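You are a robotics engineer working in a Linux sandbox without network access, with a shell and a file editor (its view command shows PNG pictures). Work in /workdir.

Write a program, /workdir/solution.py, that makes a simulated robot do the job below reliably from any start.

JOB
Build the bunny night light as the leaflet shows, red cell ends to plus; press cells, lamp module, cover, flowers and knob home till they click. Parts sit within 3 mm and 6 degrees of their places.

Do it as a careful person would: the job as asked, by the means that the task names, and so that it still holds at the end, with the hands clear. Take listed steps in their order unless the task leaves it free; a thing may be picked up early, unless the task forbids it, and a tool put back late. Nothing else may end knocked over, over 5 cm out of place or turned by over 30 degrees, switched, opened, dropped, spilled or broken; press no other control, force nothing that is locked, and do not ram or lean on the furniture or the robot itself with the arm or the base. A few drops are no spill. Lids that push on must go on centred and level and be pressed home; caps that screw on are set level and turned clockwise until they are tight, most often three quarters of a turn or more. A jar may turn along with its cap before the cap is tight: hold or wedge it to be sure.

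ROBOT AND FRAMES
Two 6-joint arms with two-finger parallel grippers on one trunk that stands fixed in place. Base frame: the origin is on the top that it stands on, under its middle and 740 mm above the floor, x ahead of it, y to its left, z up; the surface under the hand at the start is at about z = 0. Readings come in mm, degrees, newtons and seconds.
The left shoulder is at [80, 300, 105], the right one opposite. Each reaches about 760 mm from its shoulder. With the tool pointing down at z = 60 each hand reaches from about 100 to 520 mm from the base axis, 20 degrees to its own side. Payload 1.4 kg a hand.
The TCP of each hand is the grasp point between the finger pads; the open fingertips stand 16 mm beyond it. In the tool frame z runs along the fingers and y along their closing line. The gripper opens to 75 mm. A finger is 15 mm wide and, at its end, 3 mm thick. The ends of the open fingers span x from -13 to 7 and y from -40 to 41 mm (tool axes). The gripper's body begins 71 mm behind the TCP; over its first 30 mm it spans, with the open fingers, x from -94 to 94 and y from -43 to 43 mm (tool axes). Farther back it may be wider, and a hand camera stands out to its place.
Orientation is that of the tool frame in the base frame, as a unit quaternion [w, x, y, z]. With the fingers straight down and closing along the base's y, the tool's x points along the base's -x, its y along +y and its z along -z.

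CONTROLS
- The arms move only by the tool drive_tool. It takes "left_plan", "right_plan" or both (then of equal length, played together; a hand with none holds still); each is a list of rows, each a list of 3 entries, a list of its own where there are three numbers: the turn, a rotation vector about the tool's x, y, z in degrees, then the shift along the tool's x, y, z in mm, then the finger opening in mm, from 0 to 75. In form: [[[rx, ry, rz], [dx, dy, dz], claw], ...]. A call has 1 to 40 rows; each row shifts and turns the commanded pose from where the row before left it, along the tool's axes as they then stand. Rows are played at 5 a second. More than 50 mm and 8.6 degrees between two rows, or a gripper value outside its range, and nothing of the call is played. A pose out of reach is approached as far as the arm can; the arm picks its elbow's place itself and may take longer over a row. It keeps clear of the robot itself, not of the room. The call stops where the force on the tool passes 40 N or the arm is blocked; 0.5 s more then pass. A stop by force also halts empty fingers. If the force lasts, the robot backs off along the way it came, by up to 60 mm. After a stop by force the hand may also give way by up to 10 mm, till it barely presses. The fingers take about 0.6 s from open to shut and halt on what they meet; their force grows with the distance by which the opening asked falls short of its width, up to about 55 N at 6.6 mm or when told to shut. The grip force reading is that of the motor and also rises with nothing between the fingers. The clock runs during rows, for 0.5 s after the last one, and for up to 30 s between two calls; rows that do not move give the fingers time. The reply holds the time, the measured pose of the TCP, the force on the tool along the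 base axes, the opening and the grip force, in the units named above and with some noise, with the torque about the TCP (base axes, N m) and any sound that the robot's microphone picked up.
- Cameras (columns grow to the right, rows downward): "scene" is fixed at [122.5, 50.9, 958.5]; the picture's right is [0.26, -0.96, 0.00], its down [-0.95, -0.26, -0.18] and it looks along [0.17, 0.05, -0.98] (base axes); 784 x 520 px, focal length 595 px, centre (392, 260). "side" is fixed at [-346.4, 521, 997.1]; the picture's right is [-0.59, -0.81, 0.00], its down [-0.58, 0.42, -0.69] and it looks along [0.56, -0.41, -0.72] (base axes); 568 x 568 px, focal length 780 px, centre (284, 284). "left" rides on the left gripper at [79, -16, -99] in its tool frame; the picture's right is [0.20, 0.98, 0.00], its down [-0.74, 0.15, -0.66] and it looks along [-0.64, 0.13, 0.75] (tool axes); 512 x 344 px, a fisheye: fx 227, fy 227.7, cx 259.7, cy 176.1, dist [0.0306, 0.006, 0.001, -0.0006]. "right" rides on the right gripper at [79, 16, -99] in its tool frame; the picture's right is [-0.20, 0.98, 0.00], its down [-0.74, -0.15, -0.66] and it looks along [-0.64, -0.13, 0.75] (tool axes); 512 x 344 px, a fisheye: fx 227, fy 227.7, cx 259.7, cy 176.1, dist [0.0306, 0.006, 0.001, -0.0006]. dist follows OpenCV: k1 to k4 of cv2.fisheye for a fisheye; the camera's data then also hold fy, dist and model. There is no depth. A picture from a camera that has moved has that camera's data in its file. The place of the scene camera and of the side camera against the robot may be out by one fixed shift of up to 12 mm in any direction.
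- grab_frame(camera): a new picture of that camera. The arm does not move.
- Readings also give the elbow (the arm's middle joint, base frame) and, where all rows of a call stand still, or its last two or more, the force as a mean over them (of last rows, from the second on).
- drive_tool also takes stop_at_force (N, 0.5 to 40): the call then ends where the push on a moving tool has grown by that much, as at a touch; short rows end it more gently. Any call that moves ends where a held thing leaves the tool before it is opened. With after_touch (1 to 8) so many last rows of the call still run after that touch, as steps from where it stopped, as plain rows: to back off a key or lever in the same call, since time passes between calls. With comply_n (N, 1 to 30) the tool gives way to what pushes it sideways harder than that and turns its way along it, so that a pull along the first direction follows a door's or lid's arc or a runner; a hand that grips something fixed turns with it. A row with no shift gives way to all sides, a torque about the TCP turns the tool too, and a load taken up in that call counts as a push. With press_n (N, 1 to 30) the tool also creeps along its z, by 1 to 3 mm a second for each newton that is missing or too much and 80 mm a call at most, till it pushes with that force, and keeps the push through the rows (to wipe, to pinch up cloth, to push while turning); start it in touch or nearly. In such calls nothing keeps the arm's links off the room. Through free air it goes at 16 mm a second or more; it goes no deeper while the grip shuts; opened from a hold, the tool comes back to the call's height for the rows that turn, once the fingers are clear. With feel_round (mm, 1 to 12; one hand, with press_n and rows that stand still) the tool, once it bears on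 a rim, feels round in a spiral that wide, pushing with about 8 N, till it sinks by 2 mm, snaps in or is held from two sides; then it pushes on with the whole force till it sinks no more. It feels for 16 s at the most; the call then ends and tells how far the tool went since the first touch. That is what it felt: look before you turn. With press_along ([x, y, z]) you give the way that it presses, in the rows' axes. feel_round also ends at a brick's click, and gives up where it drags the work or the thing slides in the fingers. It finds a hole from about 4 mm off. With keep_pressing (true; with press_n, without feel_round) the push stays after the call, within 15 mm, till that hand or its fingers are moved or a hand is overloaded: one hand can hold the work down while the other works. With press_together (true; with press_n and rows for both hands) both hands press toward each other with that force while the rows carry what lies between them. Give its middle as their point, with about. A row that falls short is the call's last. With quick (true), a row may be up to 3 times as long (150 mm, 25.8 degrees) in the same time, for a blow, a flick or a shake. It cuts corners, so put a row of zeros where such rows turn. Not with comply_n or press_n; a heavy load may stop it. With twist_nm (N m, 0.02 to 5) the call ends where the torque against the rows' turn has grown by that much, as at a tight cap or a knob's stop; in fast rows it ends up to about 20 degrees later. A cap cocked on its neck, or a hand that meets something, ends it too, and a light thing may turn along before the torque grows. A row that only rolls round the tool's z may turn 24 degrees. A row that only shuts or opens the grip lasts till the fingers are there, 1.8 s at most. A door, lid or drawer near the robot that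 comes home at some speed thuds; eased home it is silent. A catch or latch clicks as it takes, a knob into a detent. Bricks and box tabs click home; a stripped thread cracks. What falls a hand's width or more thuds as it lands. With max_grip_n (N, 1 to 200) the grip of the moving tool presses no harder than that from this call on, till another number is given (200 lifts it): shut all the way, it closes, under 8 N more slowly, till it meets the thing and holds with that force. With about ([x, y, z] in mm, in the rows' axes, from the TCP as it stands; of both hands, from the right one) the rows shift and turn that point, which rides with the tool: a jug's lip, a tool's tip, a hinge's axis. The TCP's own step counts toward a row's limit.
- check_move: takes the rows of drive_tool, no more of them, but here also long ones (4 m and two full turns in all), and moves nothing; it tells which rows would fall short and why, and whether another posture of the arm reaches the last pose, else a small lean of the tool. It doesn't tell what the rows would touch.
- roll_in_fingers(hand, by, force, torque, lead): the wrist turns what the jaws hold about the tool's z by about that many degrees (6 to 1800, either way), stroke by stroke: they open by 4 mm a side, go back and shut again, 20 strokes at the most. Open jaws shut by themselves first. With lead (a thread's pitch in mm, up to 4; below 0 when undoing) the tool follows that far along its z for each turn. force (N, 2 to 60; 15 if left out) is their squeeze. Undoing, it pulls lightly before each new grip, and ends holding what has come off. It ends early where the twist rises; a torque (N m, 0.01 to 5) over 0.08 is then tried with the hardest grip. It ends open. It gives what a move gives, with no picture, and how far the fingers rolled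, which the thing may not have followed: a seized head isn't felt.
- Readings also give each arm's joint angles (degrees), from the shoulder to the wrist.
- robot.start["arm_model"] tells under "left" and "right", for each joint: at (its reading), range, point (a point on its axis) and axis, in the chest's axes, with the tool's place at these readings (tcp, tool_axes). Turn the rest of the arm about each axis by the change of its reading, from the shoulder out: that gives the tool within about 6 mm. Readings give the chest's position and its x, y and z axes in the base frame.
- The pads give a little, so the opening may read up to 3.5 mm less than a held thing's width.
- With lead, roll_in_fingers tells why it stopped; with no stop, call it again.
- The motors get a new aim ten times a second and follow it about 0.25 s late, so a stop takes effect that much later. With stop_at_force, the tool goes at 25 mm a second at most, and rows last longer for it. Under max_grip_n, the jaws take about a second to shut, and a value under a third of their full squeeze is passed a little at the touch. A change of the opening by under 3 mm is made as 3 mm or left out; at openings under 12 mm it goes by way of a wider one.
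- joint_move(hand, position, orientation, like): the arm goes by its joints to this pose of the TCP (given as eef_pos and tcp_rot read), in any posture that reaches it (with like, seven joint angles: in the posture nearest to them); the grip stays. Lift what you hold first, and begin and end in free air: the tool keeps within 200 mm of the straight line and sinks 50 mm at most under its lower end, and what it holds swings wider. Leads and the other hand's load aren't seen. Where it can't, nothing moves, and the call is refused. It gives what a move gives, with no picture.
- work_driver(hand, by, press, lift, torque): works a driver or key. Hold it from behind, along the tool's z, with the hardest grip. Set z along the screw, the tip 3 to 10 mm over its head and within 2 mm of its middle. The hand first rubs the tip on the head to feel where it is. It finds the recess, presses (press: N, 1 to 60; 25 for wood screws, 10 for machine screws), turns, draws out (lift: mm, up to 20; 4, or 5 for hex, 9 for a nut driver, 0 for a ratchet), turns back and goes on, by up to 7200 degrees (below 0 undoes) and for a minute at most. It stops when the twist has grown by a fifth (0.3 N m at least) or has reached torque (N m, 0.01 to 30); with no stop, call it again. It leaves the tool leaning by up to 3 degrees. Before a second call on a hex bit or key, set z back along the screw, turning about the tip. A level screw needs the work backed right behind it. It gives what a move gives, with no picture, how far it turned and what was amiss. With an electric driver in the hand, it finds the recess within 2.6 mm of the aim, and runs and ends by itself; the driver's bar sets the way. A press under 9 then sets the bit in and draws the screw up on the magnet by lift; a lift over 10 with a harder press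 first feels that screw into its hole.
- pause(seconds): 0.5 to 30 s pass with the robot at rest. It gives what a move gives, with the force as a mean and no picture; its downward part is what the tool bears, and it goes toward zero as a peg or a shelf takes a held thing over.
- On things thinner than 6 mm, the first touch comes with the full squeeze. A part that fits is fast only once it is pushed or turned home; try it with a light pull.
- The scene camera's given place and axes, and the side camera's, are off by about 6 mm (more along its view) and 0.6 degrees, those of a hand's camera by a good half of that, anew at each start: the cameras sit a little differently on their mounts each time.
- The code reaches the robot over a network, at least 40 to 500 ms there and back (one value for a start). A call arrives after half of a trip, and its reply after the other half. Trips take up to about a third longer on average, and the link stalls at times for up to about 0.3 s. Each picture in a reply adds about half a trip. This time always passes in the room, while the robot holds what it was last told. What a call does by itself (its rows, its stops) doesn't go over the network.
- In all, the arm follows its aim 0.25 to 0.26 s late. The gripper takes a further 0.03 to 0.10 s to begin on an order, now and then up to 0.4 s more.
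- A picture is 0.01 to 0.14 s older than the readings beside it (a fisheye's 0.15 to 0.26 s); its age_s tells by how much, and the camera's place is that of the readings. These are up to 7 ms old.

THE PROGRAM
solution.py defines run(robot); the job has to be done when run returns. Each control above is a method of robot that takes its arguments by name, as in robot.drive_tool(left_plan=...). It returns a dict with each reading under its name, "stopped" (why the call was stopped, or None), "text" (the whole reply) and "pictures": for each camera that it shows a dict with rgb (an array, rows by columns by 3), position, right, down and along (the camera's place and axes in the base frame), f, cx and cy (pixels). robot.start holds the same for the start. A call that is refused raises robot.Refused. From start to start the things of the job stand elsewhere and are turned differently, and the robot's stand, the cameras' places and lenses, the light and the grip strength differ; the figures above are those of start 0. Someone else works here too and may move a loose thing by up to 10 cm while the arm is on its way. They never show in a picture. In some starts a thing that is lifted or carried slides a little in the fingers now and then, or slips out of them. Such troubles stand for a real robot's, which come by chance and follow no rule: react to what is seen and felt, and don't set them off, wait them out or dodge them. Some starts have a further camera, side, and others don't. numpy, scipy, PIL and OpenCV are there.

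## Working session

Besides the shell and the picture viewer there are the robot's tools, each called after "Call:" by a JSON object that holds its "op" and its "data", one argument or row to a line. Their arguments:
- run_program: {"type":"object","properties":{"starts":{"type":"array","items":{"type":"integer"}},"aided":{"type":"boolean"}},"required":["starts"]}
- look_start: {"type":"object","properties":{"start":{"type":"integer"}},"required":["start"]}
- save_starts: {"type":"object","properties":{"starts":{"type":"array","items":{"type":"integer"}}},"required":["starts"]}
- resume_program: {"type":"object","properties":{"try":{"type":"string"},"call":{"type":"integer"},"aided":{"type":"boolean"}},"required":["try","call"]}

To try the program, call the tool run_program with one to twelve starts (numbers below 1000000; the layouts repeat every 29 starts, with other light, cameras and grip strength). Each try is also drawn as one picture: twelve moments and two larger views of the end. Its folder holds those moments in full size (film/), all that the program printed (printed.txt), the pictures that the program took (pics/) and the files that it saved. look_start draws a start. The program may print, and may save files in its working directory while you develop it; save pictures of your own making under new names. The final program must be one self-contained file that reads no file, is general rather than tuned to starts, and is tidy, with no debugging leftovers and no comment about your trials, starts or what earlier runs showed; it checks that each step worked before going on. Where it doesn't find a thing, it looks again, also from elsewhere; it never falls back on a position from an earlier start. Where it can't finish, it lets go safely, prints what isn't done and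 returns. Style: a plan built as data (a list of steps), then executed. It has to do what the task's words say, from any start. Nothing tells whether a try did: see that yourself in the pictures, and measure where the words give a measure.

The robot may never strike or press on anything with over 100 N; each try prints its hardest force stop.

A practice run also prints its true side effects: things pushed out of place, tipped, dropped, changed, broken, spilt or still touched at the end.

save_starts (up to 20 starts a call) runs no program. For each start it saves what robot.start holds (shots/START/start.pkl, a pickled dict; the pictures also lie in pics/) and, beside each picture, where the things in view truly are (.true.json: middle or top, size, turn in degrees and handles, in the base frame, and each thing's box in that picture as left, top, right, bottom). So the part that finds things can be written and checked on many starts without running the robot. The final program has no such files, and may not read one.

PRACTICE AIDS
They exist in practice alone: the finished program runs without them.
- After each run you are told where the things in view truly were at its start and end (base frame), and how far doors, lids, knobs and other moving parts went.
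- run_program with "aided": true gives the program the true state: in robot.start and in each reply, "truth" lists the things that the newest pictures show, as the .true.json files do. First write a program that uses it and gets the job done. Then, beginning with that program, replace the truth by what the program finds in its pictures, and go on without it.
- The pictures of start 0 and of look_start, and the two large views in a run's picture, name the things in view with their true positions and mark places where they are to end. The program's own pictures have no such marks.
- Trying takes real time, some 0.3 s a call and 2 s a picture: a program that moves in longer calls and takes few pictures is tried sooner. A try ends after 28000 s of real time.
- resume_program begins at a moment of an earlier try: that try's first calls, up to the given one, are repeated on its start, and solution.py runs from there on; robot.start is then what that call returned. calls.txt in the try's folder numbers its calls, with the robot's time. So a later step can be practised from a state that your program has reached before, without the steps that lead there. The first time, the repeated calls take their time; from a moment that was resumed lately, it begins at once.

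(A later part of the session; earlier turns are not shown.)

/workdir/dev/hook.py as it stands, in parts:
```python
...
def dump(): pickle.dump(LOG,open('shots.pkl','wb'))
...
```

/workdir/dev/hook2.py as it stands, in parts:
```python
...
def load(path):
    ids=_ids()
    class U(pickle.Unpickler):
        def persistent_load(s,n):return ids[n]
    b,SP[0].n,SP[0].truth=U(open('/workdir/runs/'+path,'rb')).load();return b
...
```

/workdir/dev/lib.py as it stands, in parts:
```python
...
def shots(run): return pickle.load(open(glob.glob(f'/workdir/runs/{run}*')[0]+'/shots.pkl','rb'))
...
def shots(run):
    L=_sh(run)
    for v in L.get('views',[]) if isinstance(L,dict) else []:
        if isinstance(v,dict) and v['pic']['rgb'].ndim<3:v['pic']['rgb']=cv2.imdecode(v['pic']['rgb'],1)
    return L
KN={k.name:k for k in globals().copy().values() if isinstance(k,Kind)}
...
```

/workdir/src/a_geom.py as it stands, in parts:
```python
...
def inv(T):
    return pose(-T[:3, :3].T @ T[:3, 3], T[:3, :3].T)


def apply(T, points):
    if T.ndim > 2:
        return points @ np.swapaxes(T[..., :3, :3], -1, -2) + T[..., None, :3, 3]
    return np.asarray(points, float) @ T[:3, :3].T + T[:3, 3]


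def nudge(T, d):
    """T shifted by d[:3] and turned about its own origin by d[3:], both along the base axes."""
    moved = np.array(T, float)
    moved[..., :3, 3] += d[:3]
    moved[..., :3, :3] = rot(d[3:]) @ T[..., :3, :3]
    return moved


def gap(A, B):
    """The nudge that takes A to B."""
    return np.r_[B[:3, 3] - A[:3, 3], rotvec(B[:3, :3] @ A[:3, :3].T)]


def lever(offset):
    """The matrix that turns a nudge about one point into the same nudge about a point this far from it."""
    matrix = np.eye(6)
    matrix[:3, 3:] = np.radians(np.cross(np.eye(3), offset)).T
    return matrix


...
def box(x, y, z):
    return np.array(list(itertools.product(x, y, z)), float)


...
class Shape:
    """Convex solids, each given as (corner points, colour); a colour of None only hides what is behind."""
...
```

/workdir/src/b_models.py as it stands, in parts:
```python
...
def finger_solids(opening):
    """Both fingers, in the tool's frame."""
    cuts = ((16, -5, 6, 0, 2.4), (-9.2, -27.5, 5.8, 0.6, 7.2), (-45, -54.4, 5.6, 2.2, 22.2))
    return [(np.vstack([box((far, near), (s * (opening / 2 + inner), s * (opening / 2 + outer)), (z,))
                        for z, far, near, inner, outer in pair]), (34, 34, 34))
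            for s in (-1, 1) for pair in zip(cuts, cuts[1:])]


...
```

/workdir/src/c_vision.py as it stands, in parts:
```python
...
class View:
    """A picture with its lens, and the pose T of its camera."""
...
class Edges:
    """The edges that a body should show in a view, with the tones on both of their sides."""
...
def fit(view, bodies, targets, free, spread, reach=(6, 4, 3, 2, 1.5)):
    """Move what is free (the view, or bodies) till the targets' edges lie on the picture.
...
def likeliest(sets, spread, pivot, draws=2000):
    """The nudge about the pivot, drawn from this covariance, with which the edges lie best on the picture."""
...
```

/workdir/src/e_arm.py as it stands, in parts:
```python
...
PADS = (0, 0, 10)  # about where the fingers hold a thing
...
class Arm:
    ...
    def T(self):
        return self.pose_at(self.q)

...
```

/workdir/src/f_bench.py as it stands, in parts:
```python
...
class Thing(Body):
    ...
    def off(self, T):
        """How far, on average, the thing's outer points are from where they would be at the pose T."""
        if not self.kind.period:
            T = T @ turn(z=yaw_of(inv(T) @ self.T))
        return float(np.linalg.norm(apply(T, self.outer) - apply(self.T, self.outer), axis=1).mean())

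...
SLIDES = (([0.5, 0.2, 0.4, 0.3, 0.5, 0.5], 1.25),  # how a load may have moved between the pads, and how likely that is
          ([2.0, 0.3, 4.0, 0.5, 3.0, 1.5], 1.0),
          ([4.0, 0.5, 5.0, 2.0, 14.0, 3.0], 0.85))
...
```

```bash
cd /workdir && cat src/e_arm.py src/i_plan.py && cat dev/hook.py dev/hook2.py | head -150
```

```text
# ----------------------------------------------------------------------------
# Arms. Poses given to and by an arm are true ones; postures are as the motors read them.
# ----------------------------------------------------------------------------

PADS = (0, 0, 10)  # about where the fingers hold a thing
PALM = np.vstack([box(np.linspace(-94, 8, 6), np.linspace(-62, 62, 7), (-71, -110)),
                  box((-94, -75), np.linspace(-60, 60, 7), (-51,))])


@functools.lru_cache
def finger_points(opening):
    """Points all along the edges of the fingers."""
    ends = Shape(finger_solids(opening)).ends
    return np.unique(np.linspace(ends[:, 0], ends[:, 1], 9).reshape(-1, 3).round(1), axis=0)


class Setback(Exception):
    """A step did not work out this time."""


class Stopped(Setback):
    """A move was cut short."""


class Offsets:
    """Six numbers by which readings are off."""

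    def __init__(self, belief, spread):
        self.value = np.zeros(6)
        belief.loosen(self, spread)

    def correct(self, d):
        self.value = self.value + d


class Arm:
    SLACK = np.array([0.3, 0.85, -0.65, 0.5, 0.4, 0.4])  # degrees by which friction lets each joint lag
    SHAKE = np.outer([1.6, -1.45, 1.3, -1.15, 1.0, -0.85, 0.7, -0.5, 0.0], SLACK)  # a dying shake
    STIFFNESS = np.array([1.4, 1.4, 1.4, 0.175, 0.175, 0.175])  # N m for each degree of lag
    DRIFT = np.array([0.8, 0.8, 1.3, 0.25, 0.25, 0.2])  # the part of the tool's error that changes with the posture

    def __init__(self, robot, side, belief):
        self.robot, self.side, self.belief = robot, side, belief
        self.chain = Chain(robot.start, side)
        self.offsets = Offsets(belief, [0.4, 0.45, 0.3, 3.0, 1.8, 2.6])
        self.sag, self.drift = Offsets(belief, [1.5, 1.5, 1.2, 0.3, 0.35, 0.3]), Offsets(belief, self.DRIFT)
        self.sag.correct([0, 0, 0, 0, -0.8, 0])
        self.start_slopes = self.chain.forward(self.chain.home)[1] * np.c_[[1, 1, 1, 0, 0, 0]]
        self.q, self.clicks = self.chain.home, 0
        self.load, self.grip = None, None  # the thing that it holds, and that thing's pose in the tool's frame
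        self.note(robot.start)
        self.aim, self.opening = self.read, 75.0
        self.mount, self.calibrated = inv(self.read) @ View(robot.start["pictures"][side]).T, False
        lens = box((-15, 15), (-15, 15), (-15, 15)) + self.mount[:3, 3] - 10 * self.mount[:3, 2]
        self.palm = np.vstack([PALM, lens, lens - (35, 0, 5)])  # with the camera and its stalk

    def hear(self, reply):
        self.clicks += any(sound in reply["text"] for sound in ("snap", "click"))

    def note(self, reply):
        """Take in the readings of a reply."""
        before = self.q
        self.read = pose(reply[self.side + "_eef_pos"], from_quaternion(reply[self.side + "_tcp_rot"]))
        self.q = self.chain.nearest(self.read, np.array(reply[self.side + "_joint angles"])[JOINTS], -5)
        self.width = reply[self.side + "_opening"]
        self.hear(reply)
        keep = np.exp(-(np.abs(self.q - before).max() + 0.3) / 40)
        self.drift.value = self.drift.value * keep
        self.belief.loosen(self.drift, self.DRIFT * np.sqrt(1 - keep ** 2), keep)

    @property
    def bias(self):
        """The tool's error beside the joints' offsets; the readings are zeroed in the starting posture."""
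        return self.sag.value + self.drift.value - self.start_slopes @ self.offsets.value

    def pose_at(self, q):
        return nudge(self.chain.forward(q + self.offsets.value)[0], self.bias)

    @property
    def T(self):
        return self.pose_at(self.q)

    def exact(self, T, near=None):
        """The postures for these tool poses, whatever the joints' ranges."""
        near = self.chain.roughly(T) if near is None else near
        return self.chain.inverse(nudge(T, -self.bias), near + self.offsets.value) - self.offsets.value

    def posture(self, T, near=None):
        """The posture that brings the tool to T, or as near to it as the joints allow."""
        q = self.exact(T, near)
        if self.chain.margin(q) < 3:
            q = np.where(np.isnan(q), self.chain.roughly(T), q) if near is None else near
            for _ in range(3):
                q = self.chain.nearest(nudge(self.chain.forward(q)[0], gap(self.pose_at(q), T)), q)
        return q

    def hull(self):
        """Rough solids of the whole arm."""
        T, joints, _ = self.chain.frames(self.q)
        cube = box((-42, 42), (-42, 42), (-42, 42))
        ends = [joints[0] * (1, 1, 0), *joints[1:4], apply(T, (0, 0, -110))]
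        hand = box((-94, 100), (-65, 65), (-70, -130)), box((-50, 6), (-60, 60), (16, -70))
        return [np.vstack([a + cube, b + cube]) for a, b in zip(ends, ends[1:])] + [apply(T, points) for points in hand]

    def view(self, picture=None):
        """A picture of the hand camera, with the fingers screened off."""
        if picture is None:
            reply = self.robot.grab_frame(camera=self.side)
            self.hear(reply)
            picture = reply["pictures"][self.side]
        if not self.calibrated and not self.load:
            self.find_fingers(picture)
        view = View(picture)
        view.T = view.prior = self.T @ self.mount
        hand = [points for points, _ in finger_solids(self.width)] + [box((-70, 6), (-65, 65), (-45, -100))]
        view.screens = [(Shape([(points, None) for points in hand]), inv(self.mount))]
        T, J = self.chain.forward(self.q + self.offsets.value)
        to_lens = lever(T[:3, :3] @ self.mount[:3, 3])
        view.terms = {self.offsets: to_lens @ (J - self.start_slopes), self.sag: to_lens, self.drift: to_lens}
        self.belief.loosen(self.drift, [0.2, 0.2, 0.2, 0.08, 0.08, 0.08])
        return view

    def find_fingers(self, picture):
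        """Work out from the empty fingers in a picture how the camera sits on the hand."""
        view, fingers = View(picture), Body(Shape(finger_solids(self.width), plain=True), DOWN)
        view.T = view.prior = DOWN @ self.mount
        axes = np.kron(np.eye(2), view.T[:3, :3])
        spread = axes @ np.diag([2.0, 2.0, 6.0, 0.35, 0.35, 0.35]) ** 2 @ axes.T
        view.T = nudge(view.T, -likeliest([Edges(view, fingers, [fingers])], spread, view.T[:3, 3], 5000))
        fit(view, [fingers], [fingers], [view], spread, (4, 4, 3, 2, 2, 1.5, 1.5))
        if fingers.seen > 0.62:
            self.mount, self.calibrated = inv(DOWN) @ view.T, True

    def drive(self, poses, **options):
        """Command these poses as the motors read them; raises a Setback where that is cut short or the load is lost."""
        moves = [inv(a) @ b for a, b in zip([self.aim] + poses, poses)]
        rows = [[rotvec(D).tolist(), D[:3, 3].tolist(), float(self.opening)] for D in moves]
        reply = self.robot.drive_tool(**{self.side + "_plan": rows}, **options)
        self.note(reply)
        self.aim = self.read if reply["stopped"] or "out of reach" in reply["text"] else poses[-1]
        if self.load and not self.opening and ("left the tool" in reply["text"] or self.width < 5):
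            name, self.load = self.load.name, None
            raise Setback("the %s slipped out of the fingers" % name)
        if self.aim is self.read:
            raise Stopped("the %s arm fell short (%s)" % (self.side, reply["stopped"] or "out of reach"))

    def play(self, postures, step=40.0):
        """Command these postures, one after another, in rows of at most `step` mm."""
        poses, last = [self.aim], self.chain.nearest(self.aim, self.q, -5)
        step = min(step, 22.0) if self.load else step
        for q in postures:
            for count in itertools.count(int(np.abs(q - last).max() / 12) + 1):
                way = self.chain.forward(np.linspace(last, q, count + 1))[0]
                if all(norm(d[:3]) < step and norm(d[3:]) < 8 for d in map(gap, way, way[1:])):
                    break
            poses, last = poses + list(way[1:]), q
        for k in range(1, len(poses), 40):
            self.drive(poses[k:k + 40])

    def fingers(self, opening, **options):
        self.opening = opening
        self.drive([self.aim] * 2, **options)

    def line(self, T, step=12.0):
        """Postures along the straight way from the tool's present pose to T."""
        start, way = self.T, [self.q]
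        d = gap(start, T)
        n = int(max(norm(d[:3]) / step, norm(d[3:]) / 5)) + 1
        for k in range(n):
            way.append(self.posture(nudge(start, d * (k + 1) / n), way[-1]))
        return way[1:]

    def trembling(self, postures):
        """The same way with a tremble on it, which keeps friction from pulling the tool aside."""
        return [q + (-1) ** k * 1.1 * self.SLACK for k, q in enumerate(postures)]

    def settle(self, T, within, tries=3, way=None, free=True):
        """Come to rest at T: a dying shake leaves each joint in the middle of its slack.

        Only where the tool is sure to be free does the miss that remains tell how the arm sags."""
        way = way or self.line(T)
        q = self.posture(T, way[-1])
        for _ in range(tries):
            self.play(way + list(q + self.SHAKE))
            way, self.aim = [], nudge(self.aim, 0.5 * free * gap(self.aim, self.read))
            if not free or norm(gap(self.pose_at(q), self.T)[:3] * (1, 1, 0.4)) < within:
                break

    def pushing(self, T, force):
        """The posture to command so that the soft joints, with the tool held at T, push with this force."""
        q = self.posture(T, self.q)
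        J = self.chain.forward(q + self.offsets.value)[1]
        return q + np.degrees(force @ J[:3]) / 1000 / self.STIFFNESS

    def outer(self):
        """Points all round the hand and its load, in the tool's frame."""
        points = [self.palm, finger_points(75.0)]
        if self.load:
            points.append(apply(self.grip, box(*np.linspace(self.load.outer.min(0), self.load.outer.max(0), 5).T)))
        return np.vstack(points)


# ----------------------------------------------------------------------------
# The plan: the leaflet's steps, each with its part and that part's pose in the base's frame.
# ----------------------------------------------------------------------------

@dataclass
class Step:
    name: str
    kind: Kind
    seat: np.ndarray


ATTEMPTS = 14
PLAN = [
    Step("first cell", CELL, shift(0, HOLDERS[0], PLATE + 4)),
    Step("second cell", CELL, shift(0, HOLDERS[1], PLATE + 4)),
    Step("lamp module", LAMP, shift(z=PLATE + 9.5)),
    Step("cover", COVER, shift(z=PLATE)),
    Step("first flower", FLOWER, shift(*FLOWER_HOLES[0], PLATE + DECK)),
    Step("second flower", FLOWER, shift(*FLOWER_HOLES[1], PLATE + DECK)),
    Step("third flower", FLOWER, shift(*FLOWER_HOLES[2], PLATE + DECK)),
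    Step("knob", KNOB, shift(*SHAFT, PLATE + DECK + 1)),
    Step("diffuser", DIFFUSER, shift(z=PLATE + DECK)),
    Step("bunny", BUNNY, shift(z=PLATE + NECK)),
]


def run(robot):
    builder = Builder(robot)
    done = list(itertools.takewhile(builder.perform, PLAN))
    builder.finish()
    if len(done) < len(PLAN):
        print("Not done: " + ", ".join(step.name for step in PLAN[len(done):]))
    else:
        print("The night light is built.")
import pickle,time
np.set_printoptions(precision=1,suppress=True,linewidth=170)
LOG={'views':[],'calls':[]}
class Spy:
    def __init__(s,robot):
        s.rb=robot;s.start=robot.start;s.Refused=robot.Refused;s.truth={};s.n=0;s.t=robot.start.get('t',0);s.upd(robot.start);s.last=robot.start
    def upd(s,r):
        if r.get('truth'):
            s.now=r['truth']
            for n in {t['name'] for t in r['truth']}: s.truth[n]=[t for t in r['truth'] if t['name']==n]
    def __getattr__(s,name):
        def f(**k):
            r=getattr(s.rb,name)(**k);s.upd(r);s.n+=1;s.t=r.get('t',s.t)
            if name!='grab_frame':
                s.last=r
                ex=[l for l in r['text'].split('\n') if not l.startswith(('left_','right_','chest','t:')) and 'joints allow' not in l and 'stops so far' not in l]
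                if ex:print('  !!',s.n,s.t,[e[:200] for e in ex])
            else: s.pic=r['pictures'][k['camera']];s.cam=k['camera']
            return r
        return f
def dump(): pickle.dump(LOG,open('shots.pkl','wb'))
def tool(p,yaw=0,tilt=0): return pose(p)@turn(z=yaw)@turn(y=-tilt)@DOWN
import traceback
TN={'base':'night light base','cell':'battery cell','lamp module':'lamp module','cover':'green lamp cover','flower':'pink flower peg','knob':'wooden dimmer knob','diffuser':'yellow diffuser','bunny':'hollow bunny shade','cover board':'night light cover board','fittings board':'night light fittings board','leaflet':'night light leaflet'}
CEN={'base':(0,0,29),'cell':(0,0,7),'lamp module':(0,0,16),'cover':(0,0,23),'flower':(0,0,7),'knob':(0,0,8.5),'diffuser':(0,0,17.5),'bunny':(-9.85,-.35,38.5),'cover board':(0,0,4.5),'fittings board':(0,0,6),'leaflet':(0,20,133)}
LF=open('log.txt','w');SP=[None]
def log(*a):print(f'{SP[0].n:3d} {SP[0].t:6.1f}',*a,file=LF,flush=True)
_print=print
def print(*a,**k):
    if 'file' in k:return _print(*a,**k)
    log('>>',*a)
    if not str(a[0]).startswith('  !!'):_print(f'[{SP[0].n}]',*a)
def trux(name,p):
    c=SP[0].truth.get(TN[name]);return min(c,key=lambda t:norm(np.array(t['centre'])-p)) if c else None
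def est(th,T=None):
    T=th.T if T is None else T;p=apply(T,CEN[th.name]);x=trux(th.name,p)
    return f'{th.name} {p} y{yaw_of(T):.0f} t{tilt_of(T):.0f}'+(f" TRUE {np.int_(x['centre'])} y{x['yaw']:.0f} t{x['tilt']}" if x else '')
def helderr(b,arm):
    T=arm.T@arm.grip;p=apply(T,CEN[arm.load.name]);x=trux(arm.load.name,p)
    if not x:return ''
    d=[(np.array(trux(t.name,c)['centre'])-c,1/(norm(c-p)+30)**2) for t in b.standing if t.kind in(BASE,MAT,TRAY) for c in [apply(t.T,CEN[t.name])]];d=[(a,w) for a,w in d if norm(a)<12]
    e=x['centre']-p-sum(a*w for a,w in d)/(sum(w for a,w in d)+1e-12);per=arm.load.kind.period
    return f" ERR {e@arm.T[:3,:3]} y{wrap(x['yaw']-yaw_of(T),per) if per else 0:.0f} t{tilt_of(T):.0f}/{x['tilt']}"
def wrapm(cls,name,after=None,before=None):
    f=getattr(cls,name)
    def g(s,*a,**k):
        c=before(s,*a) if before else None
        r=f(s,*a,**k)
        if after:after(s,r,c,*a)
        return r
    setattr(cls,name,g)
def snap(b,v,arm=None):
    pic=dict(b.robot.pic);pic['rgb']=cv2.imencode('.jpg',pic['rgb'][...,:3],[cv2.IMWRITE_JPEG_QUALITY,98,cv2.IMWRITE_JPEG_SAMPLING_FACTOR,cv2.IMWRITE_JPEG_SAMPLING_FACTOR_444])[1]
    LOG['views'].append(dict(n=b.robot.n,cam=b.robot.cam,pic=pic,T=v.T,things=[(t.name,t.T,t.seen,t.edges,t.solids if t.kind is BASE else None) for t in b.standing],truth=getattr(b.robot,'now',None),
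       arms={h:dict(T=a.T,q=a.q,width=a.width,mount=a.mount,load=a.load and a.load.name,grip=a.grip) for h,a in b.arms.items()}))
def seenl(b):return ' '.join(f"{'mat' if t.kind is MAT else t.name[:4]}{t.seen*100:.0f}" for t in b.standing if t.edges>=12)
def a_look(b,v,c,arm):
    snap(b,v,arm);g=f' GRIP {gap(c[1],arm.grip)}' if arm.load and c[1] is not arm.grip else ''
    log(f"  look#{len(LOG['views'])-1} {arm.side[0]} j",gap(c[0],arm.T)[:3],seenl(b),(f'| held {arm.load.seen:.2f}/{arm.load.edges}'+helderr(b,arm) if arm.load else '')+g)
wrapm(Bench,'look',a_look,lambda b,arm:(arm.T,arm.grip))
wrapm(Bench,'overview',lambda b,v,c,cam:(snap(b,v),log(f"  {cam}#{len(LOG['views'])-1}",seenl(b))))
wrapm(Bench,'find',lambda b,r,c,th,*a:r or log('  find',th.name+' NONE'))
wrapm(Bench,'choose',lambda b,r,c,th,*a:r and log('  find',est(th)+f' seen {th.seen:.2f}'))
wrapm(Builder,'pick',lambda b,r,c,part,way:log('  picked w',way.arm.width,'grip err',gap(inv(way.hold),way.arm.grip)) if r else log('  REPLAN'),
      lambda b,part,way:log('PICK',way.arm.side,f'effort {way.effort:.0f} tool {(part.T@way.hold)[:3,2]}',est(part)))
wrapm(Builder,'insert',None,lambda b,arm,seat,*a:(setattr(b,'seat_',seat),log('INSERT',est(b.base))))
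def rel(b,arm):
    if not hasattr(b,'seat_') or not arm.load:return ''
    P=arm.T@arm.grip;g=gap(b.base.T@b.seat_,P);return f"off {g[:3]} ang {g[3:]} F {b.robot.last[arm.side+'_force']} w {arm.width}"
wrapm(Builder,'rest_on',lambda b,r,c,arm,*a:log(f'  rest {r:.1f}',rel(b,arm)))
wrapm(Builder,'press',lambda b,r,c,arm,*a:log('  press',arm.clicks>c,rel(b,arm)),lambda b,arm,*a:arm.clicks)
wrapm(Builder,'set_down',None,lambda b,arm,spot:log('SET DOWN',*((spot[:3,3],round(tilt_of(spot))) if spot is not None else ())))
def a_fit(b,r,c,step,whim):
    th=Thing(step.kind);log('DONE',est(th,b.base.T@b.seat_),'|',est(b.base))
wrapm(Builder,'fit_part',a_fit)
def _ids():return {n:o for n,o in globals().items() if isinstance(o,Kind) or (isinstance(o,type) and o.__module__==Kind.__module__)}|{'robot':SP[0]}
def save(b):
    ids={id(o):n for n,o in _ids().items()}
    class P(pickle.Pickler):
        def persistent_id(s,o):return ids.get(id(o))
    P(open(f'state{SP[0].n}.pkl','wb')).dump((b,SP[0].n,SP[0].truth))
def load(path):
    ids=_ids()
    class U(pickle.Unpickler):
        def persistent_load(s,n):return ids[n]
    b,SP[0].n,SP[0].truth=U(open('/workdir/runs/'+path,'rb')).load();return b
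_run=run
def run(robot):
    SP[0]=Spy(robot)
    try:_run(SP[0])
    except Exception:_print('CRASH',''.join([l for l in traceback.format_exc().splitlines(True) if '~~' not in l and '^^' not in l][-7:]))
    finally:log('cpu',time.process_time());dump()
wrapm(Builder,'let_go',None,lambda b,arm,*a:log('  let go',rel(b,arm)))
```

```bash
cd /workdir && cat dev/gr0.py dev/gr1.py dev/gr2.py; cat dev/e12.py dev/e13.py; sed -n 95,185p src/b_models.py
```

```text
from lib import *
from PIL import Image
def rawpic(run,n):
    p=json.load(open(f'../runs/{run}/pics/{n}.json'));p['rgb']=np.array(Image.open(f'../runs/{run}/pics/{n}.png').convert('RGB'));return p
class FA: pass
def heldview(pic,mount,width):
    v=View(pic);a=FA();a.T=v.T@inv(mount);a.mount=mount;a.width=width
    hand=[points for points,_ in finger_solids(width)]+[box((-70,6),(-65,65),(-45,-100))]
    v.screens=[(Shape([(p,None) for p in hand]),inv(mount))]
    return v,a
CASES={'fl':('038_start77777','039_start77777',26,['139_left','142_left','144_left','147_left','157_left','168_left']),
       'ce':('038_start222','039_start222',10,['043_left','047_left','049_left','064_left','069_left','072_left','086_left','091_left','106_left','111_left','113_left'])}
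if __name__=='__main__':
  ims=[]
  for key,(run,ref,i,names) in CASES.items():
    s=shots(ref)['views'][i];A=s['arms'][s['cam']];grip=A['grip'];part=Thing(KN[A['load']])
    for n in names:
        v,a=heldview(rawpic(run,n),A['mount'],A['width']);a.load=part;a.grip=grip
        axes=np.kron(np.eye(2),a.T[:3,:3]);part.prior=a.T@grip;fp=lever(part.prior[:3,3]-apply(a.T,PADS))@axes;o=[]
        for spread,fav in SLIDES:
            spread,part.T=fp@np.diag(spread)**2@fp.T,part.prior
            e=Edges(v,part,[part],v.spacing);part.T=nudge(part.T,likeliest([e],spread,part.T[:3,3],1000));fit(v,[part],[part],[part],spread,(2,1.5,1.5))
            o.append(f'{part.seen:.2f}/{part.edges} m{part.merit*fav:.2f} {np.round(gap(grip,inv(a.T)@part.T),1)}')
        print(n,' | '.join(o))
        part.T=part.prior
        if len([1 for k,_ in ims if k==key])<4:ims.append((key,overlay(v,[part],5,(225,100,305,200),flip=False)))
  Image.fromarray(np.vstack([np.hstack([i for k,i in ims if k==key]) for key in CASES])).save('v.png')
from gr0 import *
SL=list(SLIDES)+[([3,1.0,4,5,14,12],.8)]
ims=[]
for key,(run,ref,i,names) in CASES.items():
    s=shots(ref)['views'][i];A=s['arms'][s['cam']];grip=A['grip'];part=Thing(KN[A['load']])
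    if key=='ce':grip=nudge(grip,np.array([-2.2,-.1,-2,0,0,-.5]))
    for n in names:
        v,a=heldview(rawpic(run,n),A['mount'],A['width']+(key=='fl')*1);a.load=part;a.grip=grip
        axes=np.kron(np.eye(2),a.T[:3,:3]);part.prior=a.T@grip;fp=lever(part.prior[:3,3]-apply(a.T,PADS))@axes;o=[]
        for spread,fav in SL:
            spread,part.T=fp@np.diag(spread)**2@fp.T,part.prior
            e=Edges(v,part,[part],v.spacing);part.T=nudge(part.T,likeliest([e],spread,part.T[:3,3],1000 if fav>.8 else 3000));fit(v,[part],[part],[part],spread,(2,1.5,1.5) if fav>.8 else (3,2,2,1.5,1.5))
            o.append(f'{part.seen:.2f}/{part.edges} m{part.merit*fav:.2f} {np.round(gap(grip,inv(a.T)@part.T),1)}')
        print(n,' | '.join(o))
        if len([1 for k,_ in ims if k==key])<4:ims.append((key,overlay(v,[part],5,(225,100,305,200),flip=False)))
Image.fromarray(np.vstack([np.hstack([i for k,i in ims if k==key]) for key in CASES])).save('v.png')
import glob,re,sys,numpy as np
np.set_printoptions(precision=1,suppress=True,linewidth=200)
R={}
for f in sorted(glob.glob('../runs/0*/log.txt')):
    if f[8:11]<sys.argv[1] or f[8:11] in('029','031'):continue
    k=None
    for l in open(f):
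        m=re.search(r'PICK.*\] (cell|lamp|cover|flower|knob|diffuser|bunny)',l)
        if m:k=m[1]
        m=re.search(r' j \[(.*?)\]',l)
        if m:j=np.array(m[1].split(),float)
        m=re.search(r'picked w \S+ grip err \[(.*?)\]',l)
        if m:g=np.array(m[1].split(),float);R.setdefault(k,[]).append([*g[:3],j[2],np.nan]);first=True
        m=re.search(r'ERR \[(.*?)\]',l)
        if m and first:R[k][-1][-1]=float(m[1].split()[2]);first=False
for k,r in R.items():
    r=np.array(r);print(k,len(r),'z err pct',np.percentile(r[:,2],[0,5,25,50,75,95,100]),'x',np.percentile(r[:,0],[0,5,50,95,100]),'jump z',np.percentile(r[:,3],[0,5,50,95,100]),'true-est',np.nanpercentile(r[:,4],[5,50,95]))
DROP={'armed':False,'done':set()};DR=np.random.default_rng(int(time.time()))
_ins=Builder.insert
def _insert(b,arm,seat):
    if id(arm.load) not in DROP['done']:DROP['armed']=True;DROP['done'].add(id(arm.load))
    return _ins(b,arm,seat)
Builder.insert=_insert
_drv=Arm.drive
def _drive(arm,poses,**o):
    if not DROP['armed'] or not arm.load:return _drv(arm,poses,**o)
    DROP['armed']=False;k=int(DR.integers(3,max(5,len(poses)-9)));poses=poses[:k+2]
    rows=[[rotvec(D).tolist(),D[:3,3].tolist(),0. if i<k else min(75,arm.width+14)] for i,D in enumerate(inv(a)@b for a,b in zip([arm.aim]+poses,poses))]
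    arm.note(arm.robot.drive_tool(**{arm.side+'_plan':rows}));arm.aim=arm.read;n=arm.load.name;arm.load=None
    raise Setback('DROPPED '+n)
Arm.drive=_drive
PLAN=[PLAN[k] for k in (2,3,4,5,7,8,9)];ATTEMPTS=6
_perf=Builder.perform
def _perform(b,step):
    if not _perf(b,step):
        print('GAVE UP',step.name);b.finish()
        if step.kind is COVER or b.busy.load:return False
    return True
Builder.perform=_perform
    return [(apply(shift(y=-76) @ turn(x=60), box((-211, 211), (0, 306), (0, 1))), (190, 190, 190))]


def finger_solids(opening):
    """Both fingers, in the tool's frame."""
    cuts = ((16, -5, 6, 0, 2.4), (-9.2, -27.5, 5.8, 0.6, 7.2), (-45, -54.4, 5.6, 2.2, 22.2))
    return [(np.vstack([box((far, near), (s * (opening / 2 + inner), s * (opening / 2 + outer)), (z,))
                        for z, far, near, inner, outer in pair]), (34, 34, 34))
            for s in (-1, 1) for pair in zip(cuts, cuts[1:])]


@dataclass(frozen=True)
class Pinch:
    """Where a thing can be held."""
    point: tuple  # between the pads
    width: float
    past: float = 5.0  # how far the fingertips go past that point
    sides: tuple = tuple(range(0, 360, 15))  # the turns that the hand may have
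    rises: tuple = (0, 2.5)  # by how much the fingers may stay short
    makeshift: bool = False  # it will do for carrying the thing, not for fitting it

    @property
    def openings(self):
        """A roomy opening, and one for tight corners."""
        return min(75.0, 1.2 * self.width + 16), self.width + 8

    @functools.lru_cache(maxsize=None)
    def hold(self, rise, side, lean):
        """The tool's pose in the thing's frame."""
        return shift(*self.point) @ turn(z=side) @ turn(y=180 - lean) @ shift(z=self.past - rise - 16)


@dataclass(eq=False)
class Kind:
    """What is known of one kind of thing: how it looks, where it is held, and how it goes into its place."""
    name: str
    solids: list
    period: float = 360.0  # it is the same after this turn; 0: it is round
    plain: bool = False  # its shading shows no edges
    enough: float = 0.45  # it is there if this share of its edges is seen
    lying: tuple = ()  # the ways, each a tilt and a roll, in which it lies when it has fallen over
    topples: tuple = ()  # the same for ways in which it can be let go, to topple onto a handier side
    pegged: bool = False  # it stands only in a hole
    rim: float = 0.0  # where its ends look alike: the radius of the rim round the hollow in its foot
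    pinches: tuple = ()  # the best one first
    squeeze: float = 200.0
    clear: float = 0.0  # this far above its place it is free of the night light,
    entry: float = 0.0  # this far above it it meets its seat,
    sunk: float = 2.5  # and under this height it has found its way in
    play: float = 0.5  # it finds that way from about this far off
    dip: float = 0.0  # it goes in edge first, tilted by this much
    clicks: bool = True
    loose: bool = False  # its seat doesn't centre it

    def spins(self):
        """The turns that leave it as it was."""
        return np.array([turn(z=angle) for angle in np.arange(0, 360, self.period or 30)])


MAT = Kind("cover board", [(slab(95, 120, 8, 0, BOARD), WOOD)], period=180, enough=0.55)
TRAY = Kind("fittings board", [(slab(100, 110, 8, 0, BOARD), WOOD)], period=180, enough=0.55)
BOARDS = (MAT, TRAY)
LEAFLET = Kind("leaflet", leaflet_solids(), plain=True)
BASE = Kind("base", base_solids(), enough=0.55)
CELL = Kind("cell", cell_solids(),
            pinches=(Pinch((0, 0, 7), 13.5, 4.5, (0, 180)), Pinch((0, 0, 7), 50, 4.5, (90, -90), makeshift=True),
                     *(Pinch((x, 0, 7), 13.5, 4.5, (0, 180), makeshift=True) for x in (-16, 16))),
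            clear=20, entry=8, sunk=7.5, play=0.8)
LAMP = Kind("lamp module", lamp_solids(), period=180, pegged=True,
            lying=((92.5, 0), (100, 90)), topples=((95, 42), (95, -42)),
            pinches=(Pinch((0, 0, 20), 15.5, 6),), clear=12, entry=7, sunk=9, play=1)
COVER = Kind("cover", cover_solids(), enough=0.55, pinches=(Pinch((0, 0, 39), 39.5),), clear=56, entry=7, sunk=6)
FLOWER = Kind("flower", flower_solids(), period=60, pegged=True,
              lying=((67, 0), (67, 15), (67, 30), (67, 45), (90, 15), (90, 45), (152, 0), (180, 0)),
              topples=((105, 0),),
              pinches=(*(Pinch((0, 0, 16), 21, 7, tuple(range(first, 360, 60)), (0, 2.5, 5)) for first in (0, 30)),
                       Pinch((0, 0, 1), 11, makeshift=True)),
              clear=12, entry=7, sunk=8.5, play=1.1)
KNOB = Kind("knob", knob_solids(), period=0, enough=0.38, lying=((90, 0), (180, 0)), topples=((110, 0),), rim=6.5,
            pinches=(Pinch((0, 0, 10), 21.5),), clear=16, entry=11, sunk=8.6)
DIFFUSER = Kind("diffuser", diffuser_solids(), period=0, plain=True, enough=0.38,
                lying=((90, 0), (180, 0)), topples=((110, 0), (125, 0)), rim=11.7,
                pinches=(Pinch((0, 0, 24), 25.5, 7, rises=(0, 2.5, 5)),),
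                squeeze=30, clear=22, entry=13.5, dip=12, clicks=False)
FLANKS = (0, 180, 15, -15, 195, 165)  # in all but the first two, it may turn a little as the fingers close
BUNNY = Kind("bunny", bunny_solids(), plain=True, lying=((99, 7), (99, 173)),
             pinches=(*(Pinch((-2, 0.2, 16), 44, 7, sides, (0, 3, 6)) for sides in (FLANKS[:2], FLANKS[2:])),
                      Pinch((-5, 0, 12), 61, 6, (90, -90), makeshift=True),
                      Pinch((-26, -0.6, 39.4), 36, 7, FLANKS, makeshift=True)),
             squeeze=22, clear=32, entry=21, play=1.5, clicks=False, loose=True)
```

```bash
cd /workdir/dev && cat lib.py | head -80; cat q; cat ed.py; ls ../runs/*/shots.pkl | tail -60 | tr '\n' ' '; nproc
```

```text
import sys,glob,pickle,json,time
from u import *
for _f in sorted(glob.glob('/workdir/src/*.py')): exec(compile(open(_f).read(),_f,'exec'))
np.set_printoptions(precision=2,suppress=True,linewidth=170)
def mfit(views, bodies, reach=(8, 5, 3, 2, 1.5), targets=None):
    """Move the bodies and cameras that have some give until the edges of the targets lie on the pictures."""
    targets = bodies if targets is None else targets
    free = [x for x in list(views) + list(targets) if x.give is not None]
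    nudges = np.eye(6) * 0.02
    sets = []
    for k, width in enumerate(reach):
        if k % 2 == 0 or k == len(reach) - 1:
            sets = [Edges(v, b, bodies, 3.0 if v.dist is not None else 2.0) for v in views for b in targets]
            sets = [e for e in sets if len(e.points)]
        slopes = []
        for e in sets:
            e.match(width)
            error, J = e.error(), np.zeros((len(e.points), 6 * len(free)))
            for x, moved in ((e.body, lambda T: e.error(T)), (e.view, lambda T: e.error(camera=T))):
                if x in free:
                    J[:, 6 * free.index(x):][:, :6] = np.array([moved(nudge(x.T, d)) - error for d in nudges]).T / 0.02
            slopes.append(J)
        for scale in (0.7, 0.4, 0.25) if free else ():
            stiff = np.concatenate([x.give for x in free]) ** -2
            H, g = np.diag(stiff), stiff * np.concatenate([gap(x.prior, x.T) for x in free])
            for e, J in zip(sets, slopes):
                error = e.error()
                weight = e.weight / (1 + (error / (scale * width)) ** 2) ** 2 / max(0.5, 0.25 * width) ** 2
                H, g = H + (J.T * weight) @ J, g + J.T @ (weight * error)
            for x, d in zip(free, np.linalg.solve(H, -g).reshape(-1, 6)):
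                x.T = nudge(x.T, d)
    for body in targets:
        good = [(e.weight > 0.08) & (np.abs(e.error()) < 1.0) for e in sets if e.body is body]
        body.edges = sum(map(len, good))
        body.seen = sum(g.sum() for g in good) / max(body.edges, 1)
    return sets


_B=Body;_V=View
class Body(_B):
    def __init__(s,shape,T,give=None): _B.__init__(s,shape,T);s.give=None if give is None else np.array(give,float)
class View(_V):
    def __init__(s,pic,give=None): _V.__init__(s,pic);s.give=None if give is None else np.array(give,float)
def shots(run): return pickle.load(open(glob.glob(f'/workdir/runs/{run}*')[0]+'/shots.pkl','rb'))
def overlay(v,bodies,k=3,crop=None,sets=None,flip=True,pad=12,targets=None):
    im=up(np.clip(v.rgb,0,255).astype('u1'),k)
    allp=[]
    for b in (targets or bodies):
        e=Edges(v,b,bodies,1.5)
        if not len(e.points): continue
        e.match(1.5)
        for p,w,er in zip(e.pixels(),e.weight,e.error()):
            q=tuple(np.round((p+.5)*k-.5).astype(int)); cv2.circle(im,q,0 if k<4 else 1,(0,255,255) if (w>.08 and abs(er)<1) else (255,0,255),-1)
        allp.append(e.pixels())
    if crop is None and allp:
        a=np.vstack(allp);lo=np.maximum(a.min(0)-pad,0).astype(int);hi=(a.max(0)+pad).astype(int);crop=(lo[0],lo[1],hi[0],hi[1])
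    if crop: im=im[crop[1]*k:crop[3]*k,crop[0]*k:crop[2]*k]
    return np.ascontiguousarray(im[::-1,::-1]) if flip and v.dist is not None else im
def rectify(v,T,z,hx,hy,res=.25):
    g=np.mgrid[hy:-hy:-res,-hx:hx:res]
    return np.clip(sample(v.rgb,v.project(apply(T,np.stack([g[1],g[0],g[0]*0+z],-1))),cv2.INTER_CUBIC),0,255).astype('u1')
def gridlines(im,hx,hy,res,step=10):
    im=im.copy();ov=im.copy()
    for x in np.arange(-(hx//step)*step,hx,step):
        cv2.line(ov,(int((x+hx)/res),0),(int((x+hx)/res),im.shape[0]),(0,255,255));cv2.putText(im,str(int(x)),(int((x+hx)/res),12),0,.4,(255,255,0));cv2.putText(ov,str(int(x)),(int((x+hx)/res),12),0,.4,(255,255,0))
    for y in np.arange(-(hy//step)*step,hy,step):
        cv2.line(ov,(0,int((hy-y)/res)),(im.shape[1],int((hy-y)/res)),(0,255,255));cv2.putText(im,str(int(y)),(0,int((hy-y)/res)),0,.4,(255,255,0));cv2.putText(ov,str(int(y)),(0,int((hy-y)/res)),0,.4,(255,255,0))
    return cv2.addWeighted(im,.7,ov,.3,0)
def paramfit(make,P,free,groups,iters=4,reach=2,prior=3.0,verbose=True,plain=False):
    """groups: list of (views,[(key,body)],extra bodies). make(P)-> dict key->list of solids. Joint fit of params and poses."""
    for it in range(iters):
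        sol=make(P);shp={k:Shape(s,plain) for k,s in sol.items()}
        pert={}
        for n in free:
            Q=dict(P);Q[n]+=.05;pert[n]=make(Q)
        H=np.eye(len(free))/prior**2;g=np.zeros(len(free));tot=[]
        for views,kb,extra in groups:
            for k,b in kb:b.shape=shp[k]
            bodies=[b for k,b in kb]
            sets=mfit(views,bodies+extra,(reach*1.5,reach,reach),targets=bodies)
#!/bin/sh
cd /workdir/dev; PYTHONPATH=.:$PYTHONPATH python - "$@"
def sub(p,*pairs):
    p='/workdir/'+(p if '/' in p else 'src/'+p+'.py');s=open(p).read()
    for a,b in zip(pairs[::2],pairs[1::2]):
        if isinstance(a,tuple):
            i=s.index(a[0]);j=s.index(a[1],i+1) if a[1] else len(s);s=s[:i]+b+s[j:]
        else:
            assert s.count(a)==1,(p,s.count(a),a);s=s.replace(a,b)
    open(p,'w').write(s)
../runs/012_start23/shots.pkl ../runs/012_start24/shots.pkl ../runs/012_start26/shots.pkl ../runs/012_start5/shots.pkl ../runs/012_start8/shots.pkl ../runs/013_start0/shots.pkl ../runs/013_start3/shots.pkl ../runs/015_start13/shots.pkl ../runs/015_start24/shots.pkl ../runs/016_start1/shots.pkl ../runs/016_start3/shots.pkl ../runs/017_start7/shots.pkl ../runs/018_start7/shots.pkl ../runs/019_start7/shots.pkl ../runs/020_start7/shots.pkl ../runs/021_start42/shots.pkl ../runs/021_start50/shots.pkl ../runs/022_start40/shots.pkl ../runs/022_start79/shots.pkl ../runs/023_start79/shots.pkl ../runs/024_start38/shots.pkl ../runs/024_start43/shots.pkl ../runs/024_start45/shots.pkl ../runs/024_start79/shots.pkl ../runs/025_start33/shots.pkl ../runs/025_start47/shots.pkl ../runs/026_start100/shots.pkl ../runs/026_start104/shots.pkl ../runs/027_start105/shots.pkl ../runs/027_start110/shots.pkl ../runs/028_start122/shots.pkl ../runs/028_start126/shots.pkl ../runs/028_start131/shots.pkl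 ../runs/028_start45/shots.pkl ../runs/030_start134/shots.pkl ../runs/030_start135/shots.pkl ../runs/030_start136/shots.pkl ../runs/030_start141/shots.pkl ../runs/030_start143/shots.pkl ../runs/030_start144/shots.pkl ../runs/031_start148/shots.pkl ../runs/031_start153/shots.pkl ../runs/032_start149/shots.pkl ../runs/032_start156/shots.pkl ../runs/032_start158/shots.pkl ../runs/032_start159/shots.pkl ../runs/032_start166/shots.pkl ../runs/032_start169/shots.pkl ../runs/033_start149/shots.pkl ../runs/033_start156/shots.pkl ../runs/033_start174/shots.pkl ../runs/033_start175/shots.pkl ../runs/033_start176/shots.pkl ../runs/033_start177/shots.pkl ../runs/036_start214/shots.pkl ../runs/036_start225/shots.pkl ../runs/036_start229/shots.pkl ../runs/039_start222/shots.pkl ../runs/039_start231/shots.pkl ../runs/039_start77777/shots.pkl 2
```

```bash
cd /workdir && sed -n 150,284p src/c_vision.py
```

```text
        normal = np.c_[run[:, 1], -run[:, 0]]
        cast = view.cast(bodies, np.vstack([pixels, pixels - side * normal, pixels + side * normal]))
        depth, owner, colour = (c.reshape(3, len(pixels), *c.shape[1:]) for c in cast)
        tones, known = tone(colour[1:]), ~np.isnan(colour[1:, :, 0])
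        keep = (depth[0] > np.linalg.norm(world - eye, axis=1) - 0.6) & (known | (owner[1:] < 0)).all(0)
        keep &= (owner[1:] == list(bodies).index(body)).any(0)
        keep &= ~known.all(0) | (np.linalg.norm(tones[1] - tones[0], axis=1) > 0.15)
        self.view, self.body = view, body
        self.points, self.normal, self.tones = points[keep], normal[keep], tones[:, keep]
        self.dusk = (body.shape.plain & (depth[0, keep, None, None] < 175)) * np.array([DUSK, 0, 0])

    def pixels(self, T=None, camera=None):
        return self.view.project(apply(self.body.T if T is None else T, self.points), camera)

    def likeness(self, before, after):
        """How much the tones on both sides, given as (edge, try, 3), look like those of each edge."""
        dues = [due + np.clip(seen - due, -self.dusk, 0) for seen, due in zip((before, after), self.tones[:, :, None])]
        step, want = after - before, dues[1] - dues[0]
        want = unit(np.clip(step, want - (SHADE, 0, 0), want + (SHADE, 0, 0)))
        size = np.linalg.norm(step, axis=-1)
        agree = np.nan_to_num((step * want).sum(-1) / (size + 1e-6), nan=0.8).clip(0, 1) ** 2
        wrong = sum(np.nan_to_num(unlike(seen, due)) for seen, due in zip((before, after), dues))
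        return agree * size / (size + 0.12) / (1 + wrong)

    def scan(self, nudges, pivot, most=160, side=1.6):
        """How well the picture shows the body after each of these small nudges about the pivot."""
        some = copy.copy(self)
        every = slice(None, None, len(self.points) // most + 1)
        some.tones, some.dusk, normal = self.tones[:, every], self.dusk[every], self.normal[every, None]
        world = apply(self.body.T, self.points[every])
        slopes = np.concatenate([np.broadcast_to(np.eye(3), (len(world), 3, 3)),
                                 np.radians(np.cross(np.eye(3), (world - pivot)[:, None]))], 1)
        scores = []
        for batch in np.array_split(nudges, len(nudges) // 1000 + 1):
            pixels = self.view.project(world[:, None] + batch @ slopes)
            sides = (sample(self.view.tones, pixels + s * normal) for s in (-side, side))
            scores.append(np.where(self.view.shows(pixels), some.likeness(*sides), 0.05).mean(0))
        return np.concatenate(scores)

    def match(self, reach):
        """Find each edge along its normal, within `reach` pixels: sets where it was found and how surely."""
        steps = np.arange(-np.ceil(reach) - 2, np.ceil(reach) + 2.1, 0.5)
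        start = self.pixels()
        across, along = start[:, None] + steps[:, None] * self.normal[:, None], self.normal[:, None, ::-1] * (1, -1)
        rgb = np.mean([sample(self.view.rgb, across + k * self.view.spacing / 3 * along, cv2.INTER_CUBIC)
                       for k in (-1, 0, 1)], 0)
        slope = np.linalg.norm(rgb[:, 4:-2] - rgb[:, 2:-4], axis=-1)
        quality = self.likeness(tone(rgb[:, :-6]), tone(rgb[:, 6:]))
        steps, rows = steps[4:-4], np.arange(len(start))
        low, mid, high = slope[:, :-2], slope[:, 1:-1], slope[:, 2:]
        score = ((mid >= low) & (mid > high)) * quality[:, 1:-1] * mid / (mid + 10.0)
        best = (score * np.exp(-0.5 * (steps / reach) ** 2)).argmax(1)
        low, mid, high = low[rows, best], mid[rows, best], high[rows, best]
        offset = steps[best] + 0.25 * ((high - low) / np.maximum(2 * mid - low - high, 1e-6)).clip(-1, 1)
        self.found, self.weight = start + offset[:, None] * self.normal, score[rows, best]

    def error(self, T=None, camera=None):
        return ((self.pixels(T, camera) - self.found) * self.normal).sum(1)


def fit(view, bodies, targets, free, spread, reach=(6, 4, 3, 2, 1.5)):
    """Move what is free (the view, or bodies) till the targets' edges lie on the picture.

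    `spread` is the covariance of the free poses about their priors. Sets how much of each target was seen, and
    returns the information that the picture holds about the free poses."""
    stiff, nudges = np.linalg.inv(spread), np.eye(6) * 0.02
    for k, width in enumerate(reach):
        if k % 2 == 0 or k == len(reach) - 1:
            sets = [e for e in (Edges(view, b, bodies, view.spacing) for b in targets) if len(e.points)]
        slopes = []
        for e in sets:
            e.match(width)
            error, J = e.error(), np.zeros((len(e.points), len(stiff)))
            for x, moved in ((e.body, e.error), (view, lambda T: e.error(camera=T))):
                if x in free:
                    J[:, 6 * free.index(x):][:, :6] = np.array([moved(nudge(x.T, d)) - error for d in nudges]).T / 0.02
            slopes.append(J)
        for scale in (0.7, 0.4, 0.25):
            information, pull = 0 * stiff, stiff @ np.concatenate([gap(x.prior, x.T) for x in free])
            for e, J in zip(sets, slopes):
                error = e.error()
                weight = e.weight / (1 + (error / (scale * width)) ** 2) ** 2 / max(0.5, 0.25 * width) ** 2
                information, pull = information + (J.T * weight) @ J, pull + J.T @ (weight * error)
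            for x, d in zip(free, np.linalg.solve(stiff + information, -pull).reshape(-1, 6)):
                x.T = nudge(x.T, d)
    for body in targets:
        good = [(e.weight > 0.05) & (np.abs(e.error()) < 1.0) for e in sets if e.body is body]
        body.edges = sum(map(len, good))
        body.seen = sum(g.sum() for g in good) / max(body.edges, 1)
    return information


def likeliest(sets, spread, pivot, draws=2000):
    """The nudge about the pivot, drawn from this covariance, with which the edges lie best on the picture."""
    random, root = np.random.default_rng(0), np.linalg.cholesky(spread + 1e-6 * np.eye(6))
    share = unit([len(e.points) ** 0.25 for e in sets]) ** 2
    best = np.zeros((1, 6))
    for width, side, count, keep in ((1.0, 3.0, draws, 12), (0.3, 2.2, 900, 6), (0.1, 1.6, 500, 1)):
        tries = np.vstack([best, best[np.arange(count) % len(best)] + width * random.normal(size=(count, 6))])
        scores = sum(w * e.scan(tries @ root.T, pivot, int(12 + 110 * w), side) for w, e in zip(share, sets))
        best = tries[np.argsort(-scores * np.exp(-0.015 * (tries ** 2).sum(1)))[:keep]]
    return root @ best[0]


class Belief:
    """One Gaussian over small corrections, six numbers each, to the poses of things, arms and cameras."""

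    def __init__(self):
        self.owners, self.P = [], np.zeros((0, 0))

    def loosen(self, owner, spread, keep=1.0):
        """Keep only this part of what is known about the owner, and add a spread to it."""
        if owner not in self.owners:
            self.owners.append(owner)
            self.P = np.pad(self.P, (0, 6))
        k = slice(6 * self.owners.index(owner), 6 * self.owners.index(owner) + 6)
        self.P[k] *= keep
        self.P[:, k] *= keep
        self.P[k, k] += np.diag(np.square(spread))

    def link(self, sums):
        """The matrix that gives some poses' corrections, each a sum {owner: factor} of those kept here."""
        return np.block([[terms.get(owner, np.zeros((6, 6))) for owner in self.owners] for terms in sums])

    def spread(self, link):
        return link @ self.P @ link.T

    def learn(self, link, change, information):
        """Take in a fit that moved the linked poses by `change`."""
        spread = self.spread(link)
        gain = np.linalg.solve(spread, link @ self.P).T
        self.P -= gain @ (spread - np.linalg.inv(np.linalg.inv(spread) + information)) @ gain.T
        self.P = (self.P + self.P.T) / 2
        for owner, d in zip(self.owners, (gain @ change).reshape(-1, 6)):
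            owner.correct(d)
```

```bash
cd /workdir/dev && cat > gr3.py <<'E'
from gr0 import *
SL=list(SLIDES)+[([3,1.0,4,5,14,12],.8)]
np.set_printoptions(precision=1,suppress=True,linewidth=220)
R=[]
runs=[r for r in sorted(glob.glob('../runs/03[0236]*/shots.pkl'))][int(sys.argv[1])::2]
for f in runs:
    S=pickle.load(open(f,'rb'))['views']
    for i,s in enumerate(S):
        if s['cam'] not in s['arms']:continue
        A=s['arms'][s['cam']]
        if not A['load']:continue
        pic=dict(s['pic']);pic['rgb']=cv2.imdecode(pic['rgb'],1)
        v=View(pic);v.T=v.prior=A['T']@A['mount'];T=A['T'];grip=A['grip']
        hand=[points for points,_ in finger_solids(A['width'])]+[box((-70,6),(-65,65),(-45,-100))]
        v.screens=[(Shape([(p,None) for p in hand]),inv(A['mount']))]
        part=Thing(KN[A['load']]);axes=np.kron(np.eye(2),T[:3,:3]);part.prior=T@grip;fp=lever(part.prior[:3,3]-apply(T,PADS))@axes;o=[]
        for spread,fav in SL:
            spread,part.T=fp@np.diag(spread)**2@fp.T,part.prior
            e=Edges(v,part,[part],v.spacing)
            if len(e.points)<12:break
            part.T=nudge(part.T,likeliest([e],spread,part.T[:3,3],1000 if fav>.8 else 3000));fit(v,[part],[part],[part],spread,(2,1.5,1.5) if fav>.8 else (3,2,2,1.5,1.5))
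            o.append((part.seen,part.edges,part.merit,part.sighted,part.off(part.prior),gap(grip,inv(T)@part.T)))
        R.append((f[8:-10],i,A['load'],o))
pickle.dump(R,open(f'gr3_{sys.argv[1]}.pkl','wb'))
E
(time python gr3.py 0) 2>&1 | tail -5 & python gr3.py 1; wait
```

```text
real	1m42.987s
user	1m38.046s
sys	0m6.759s
```

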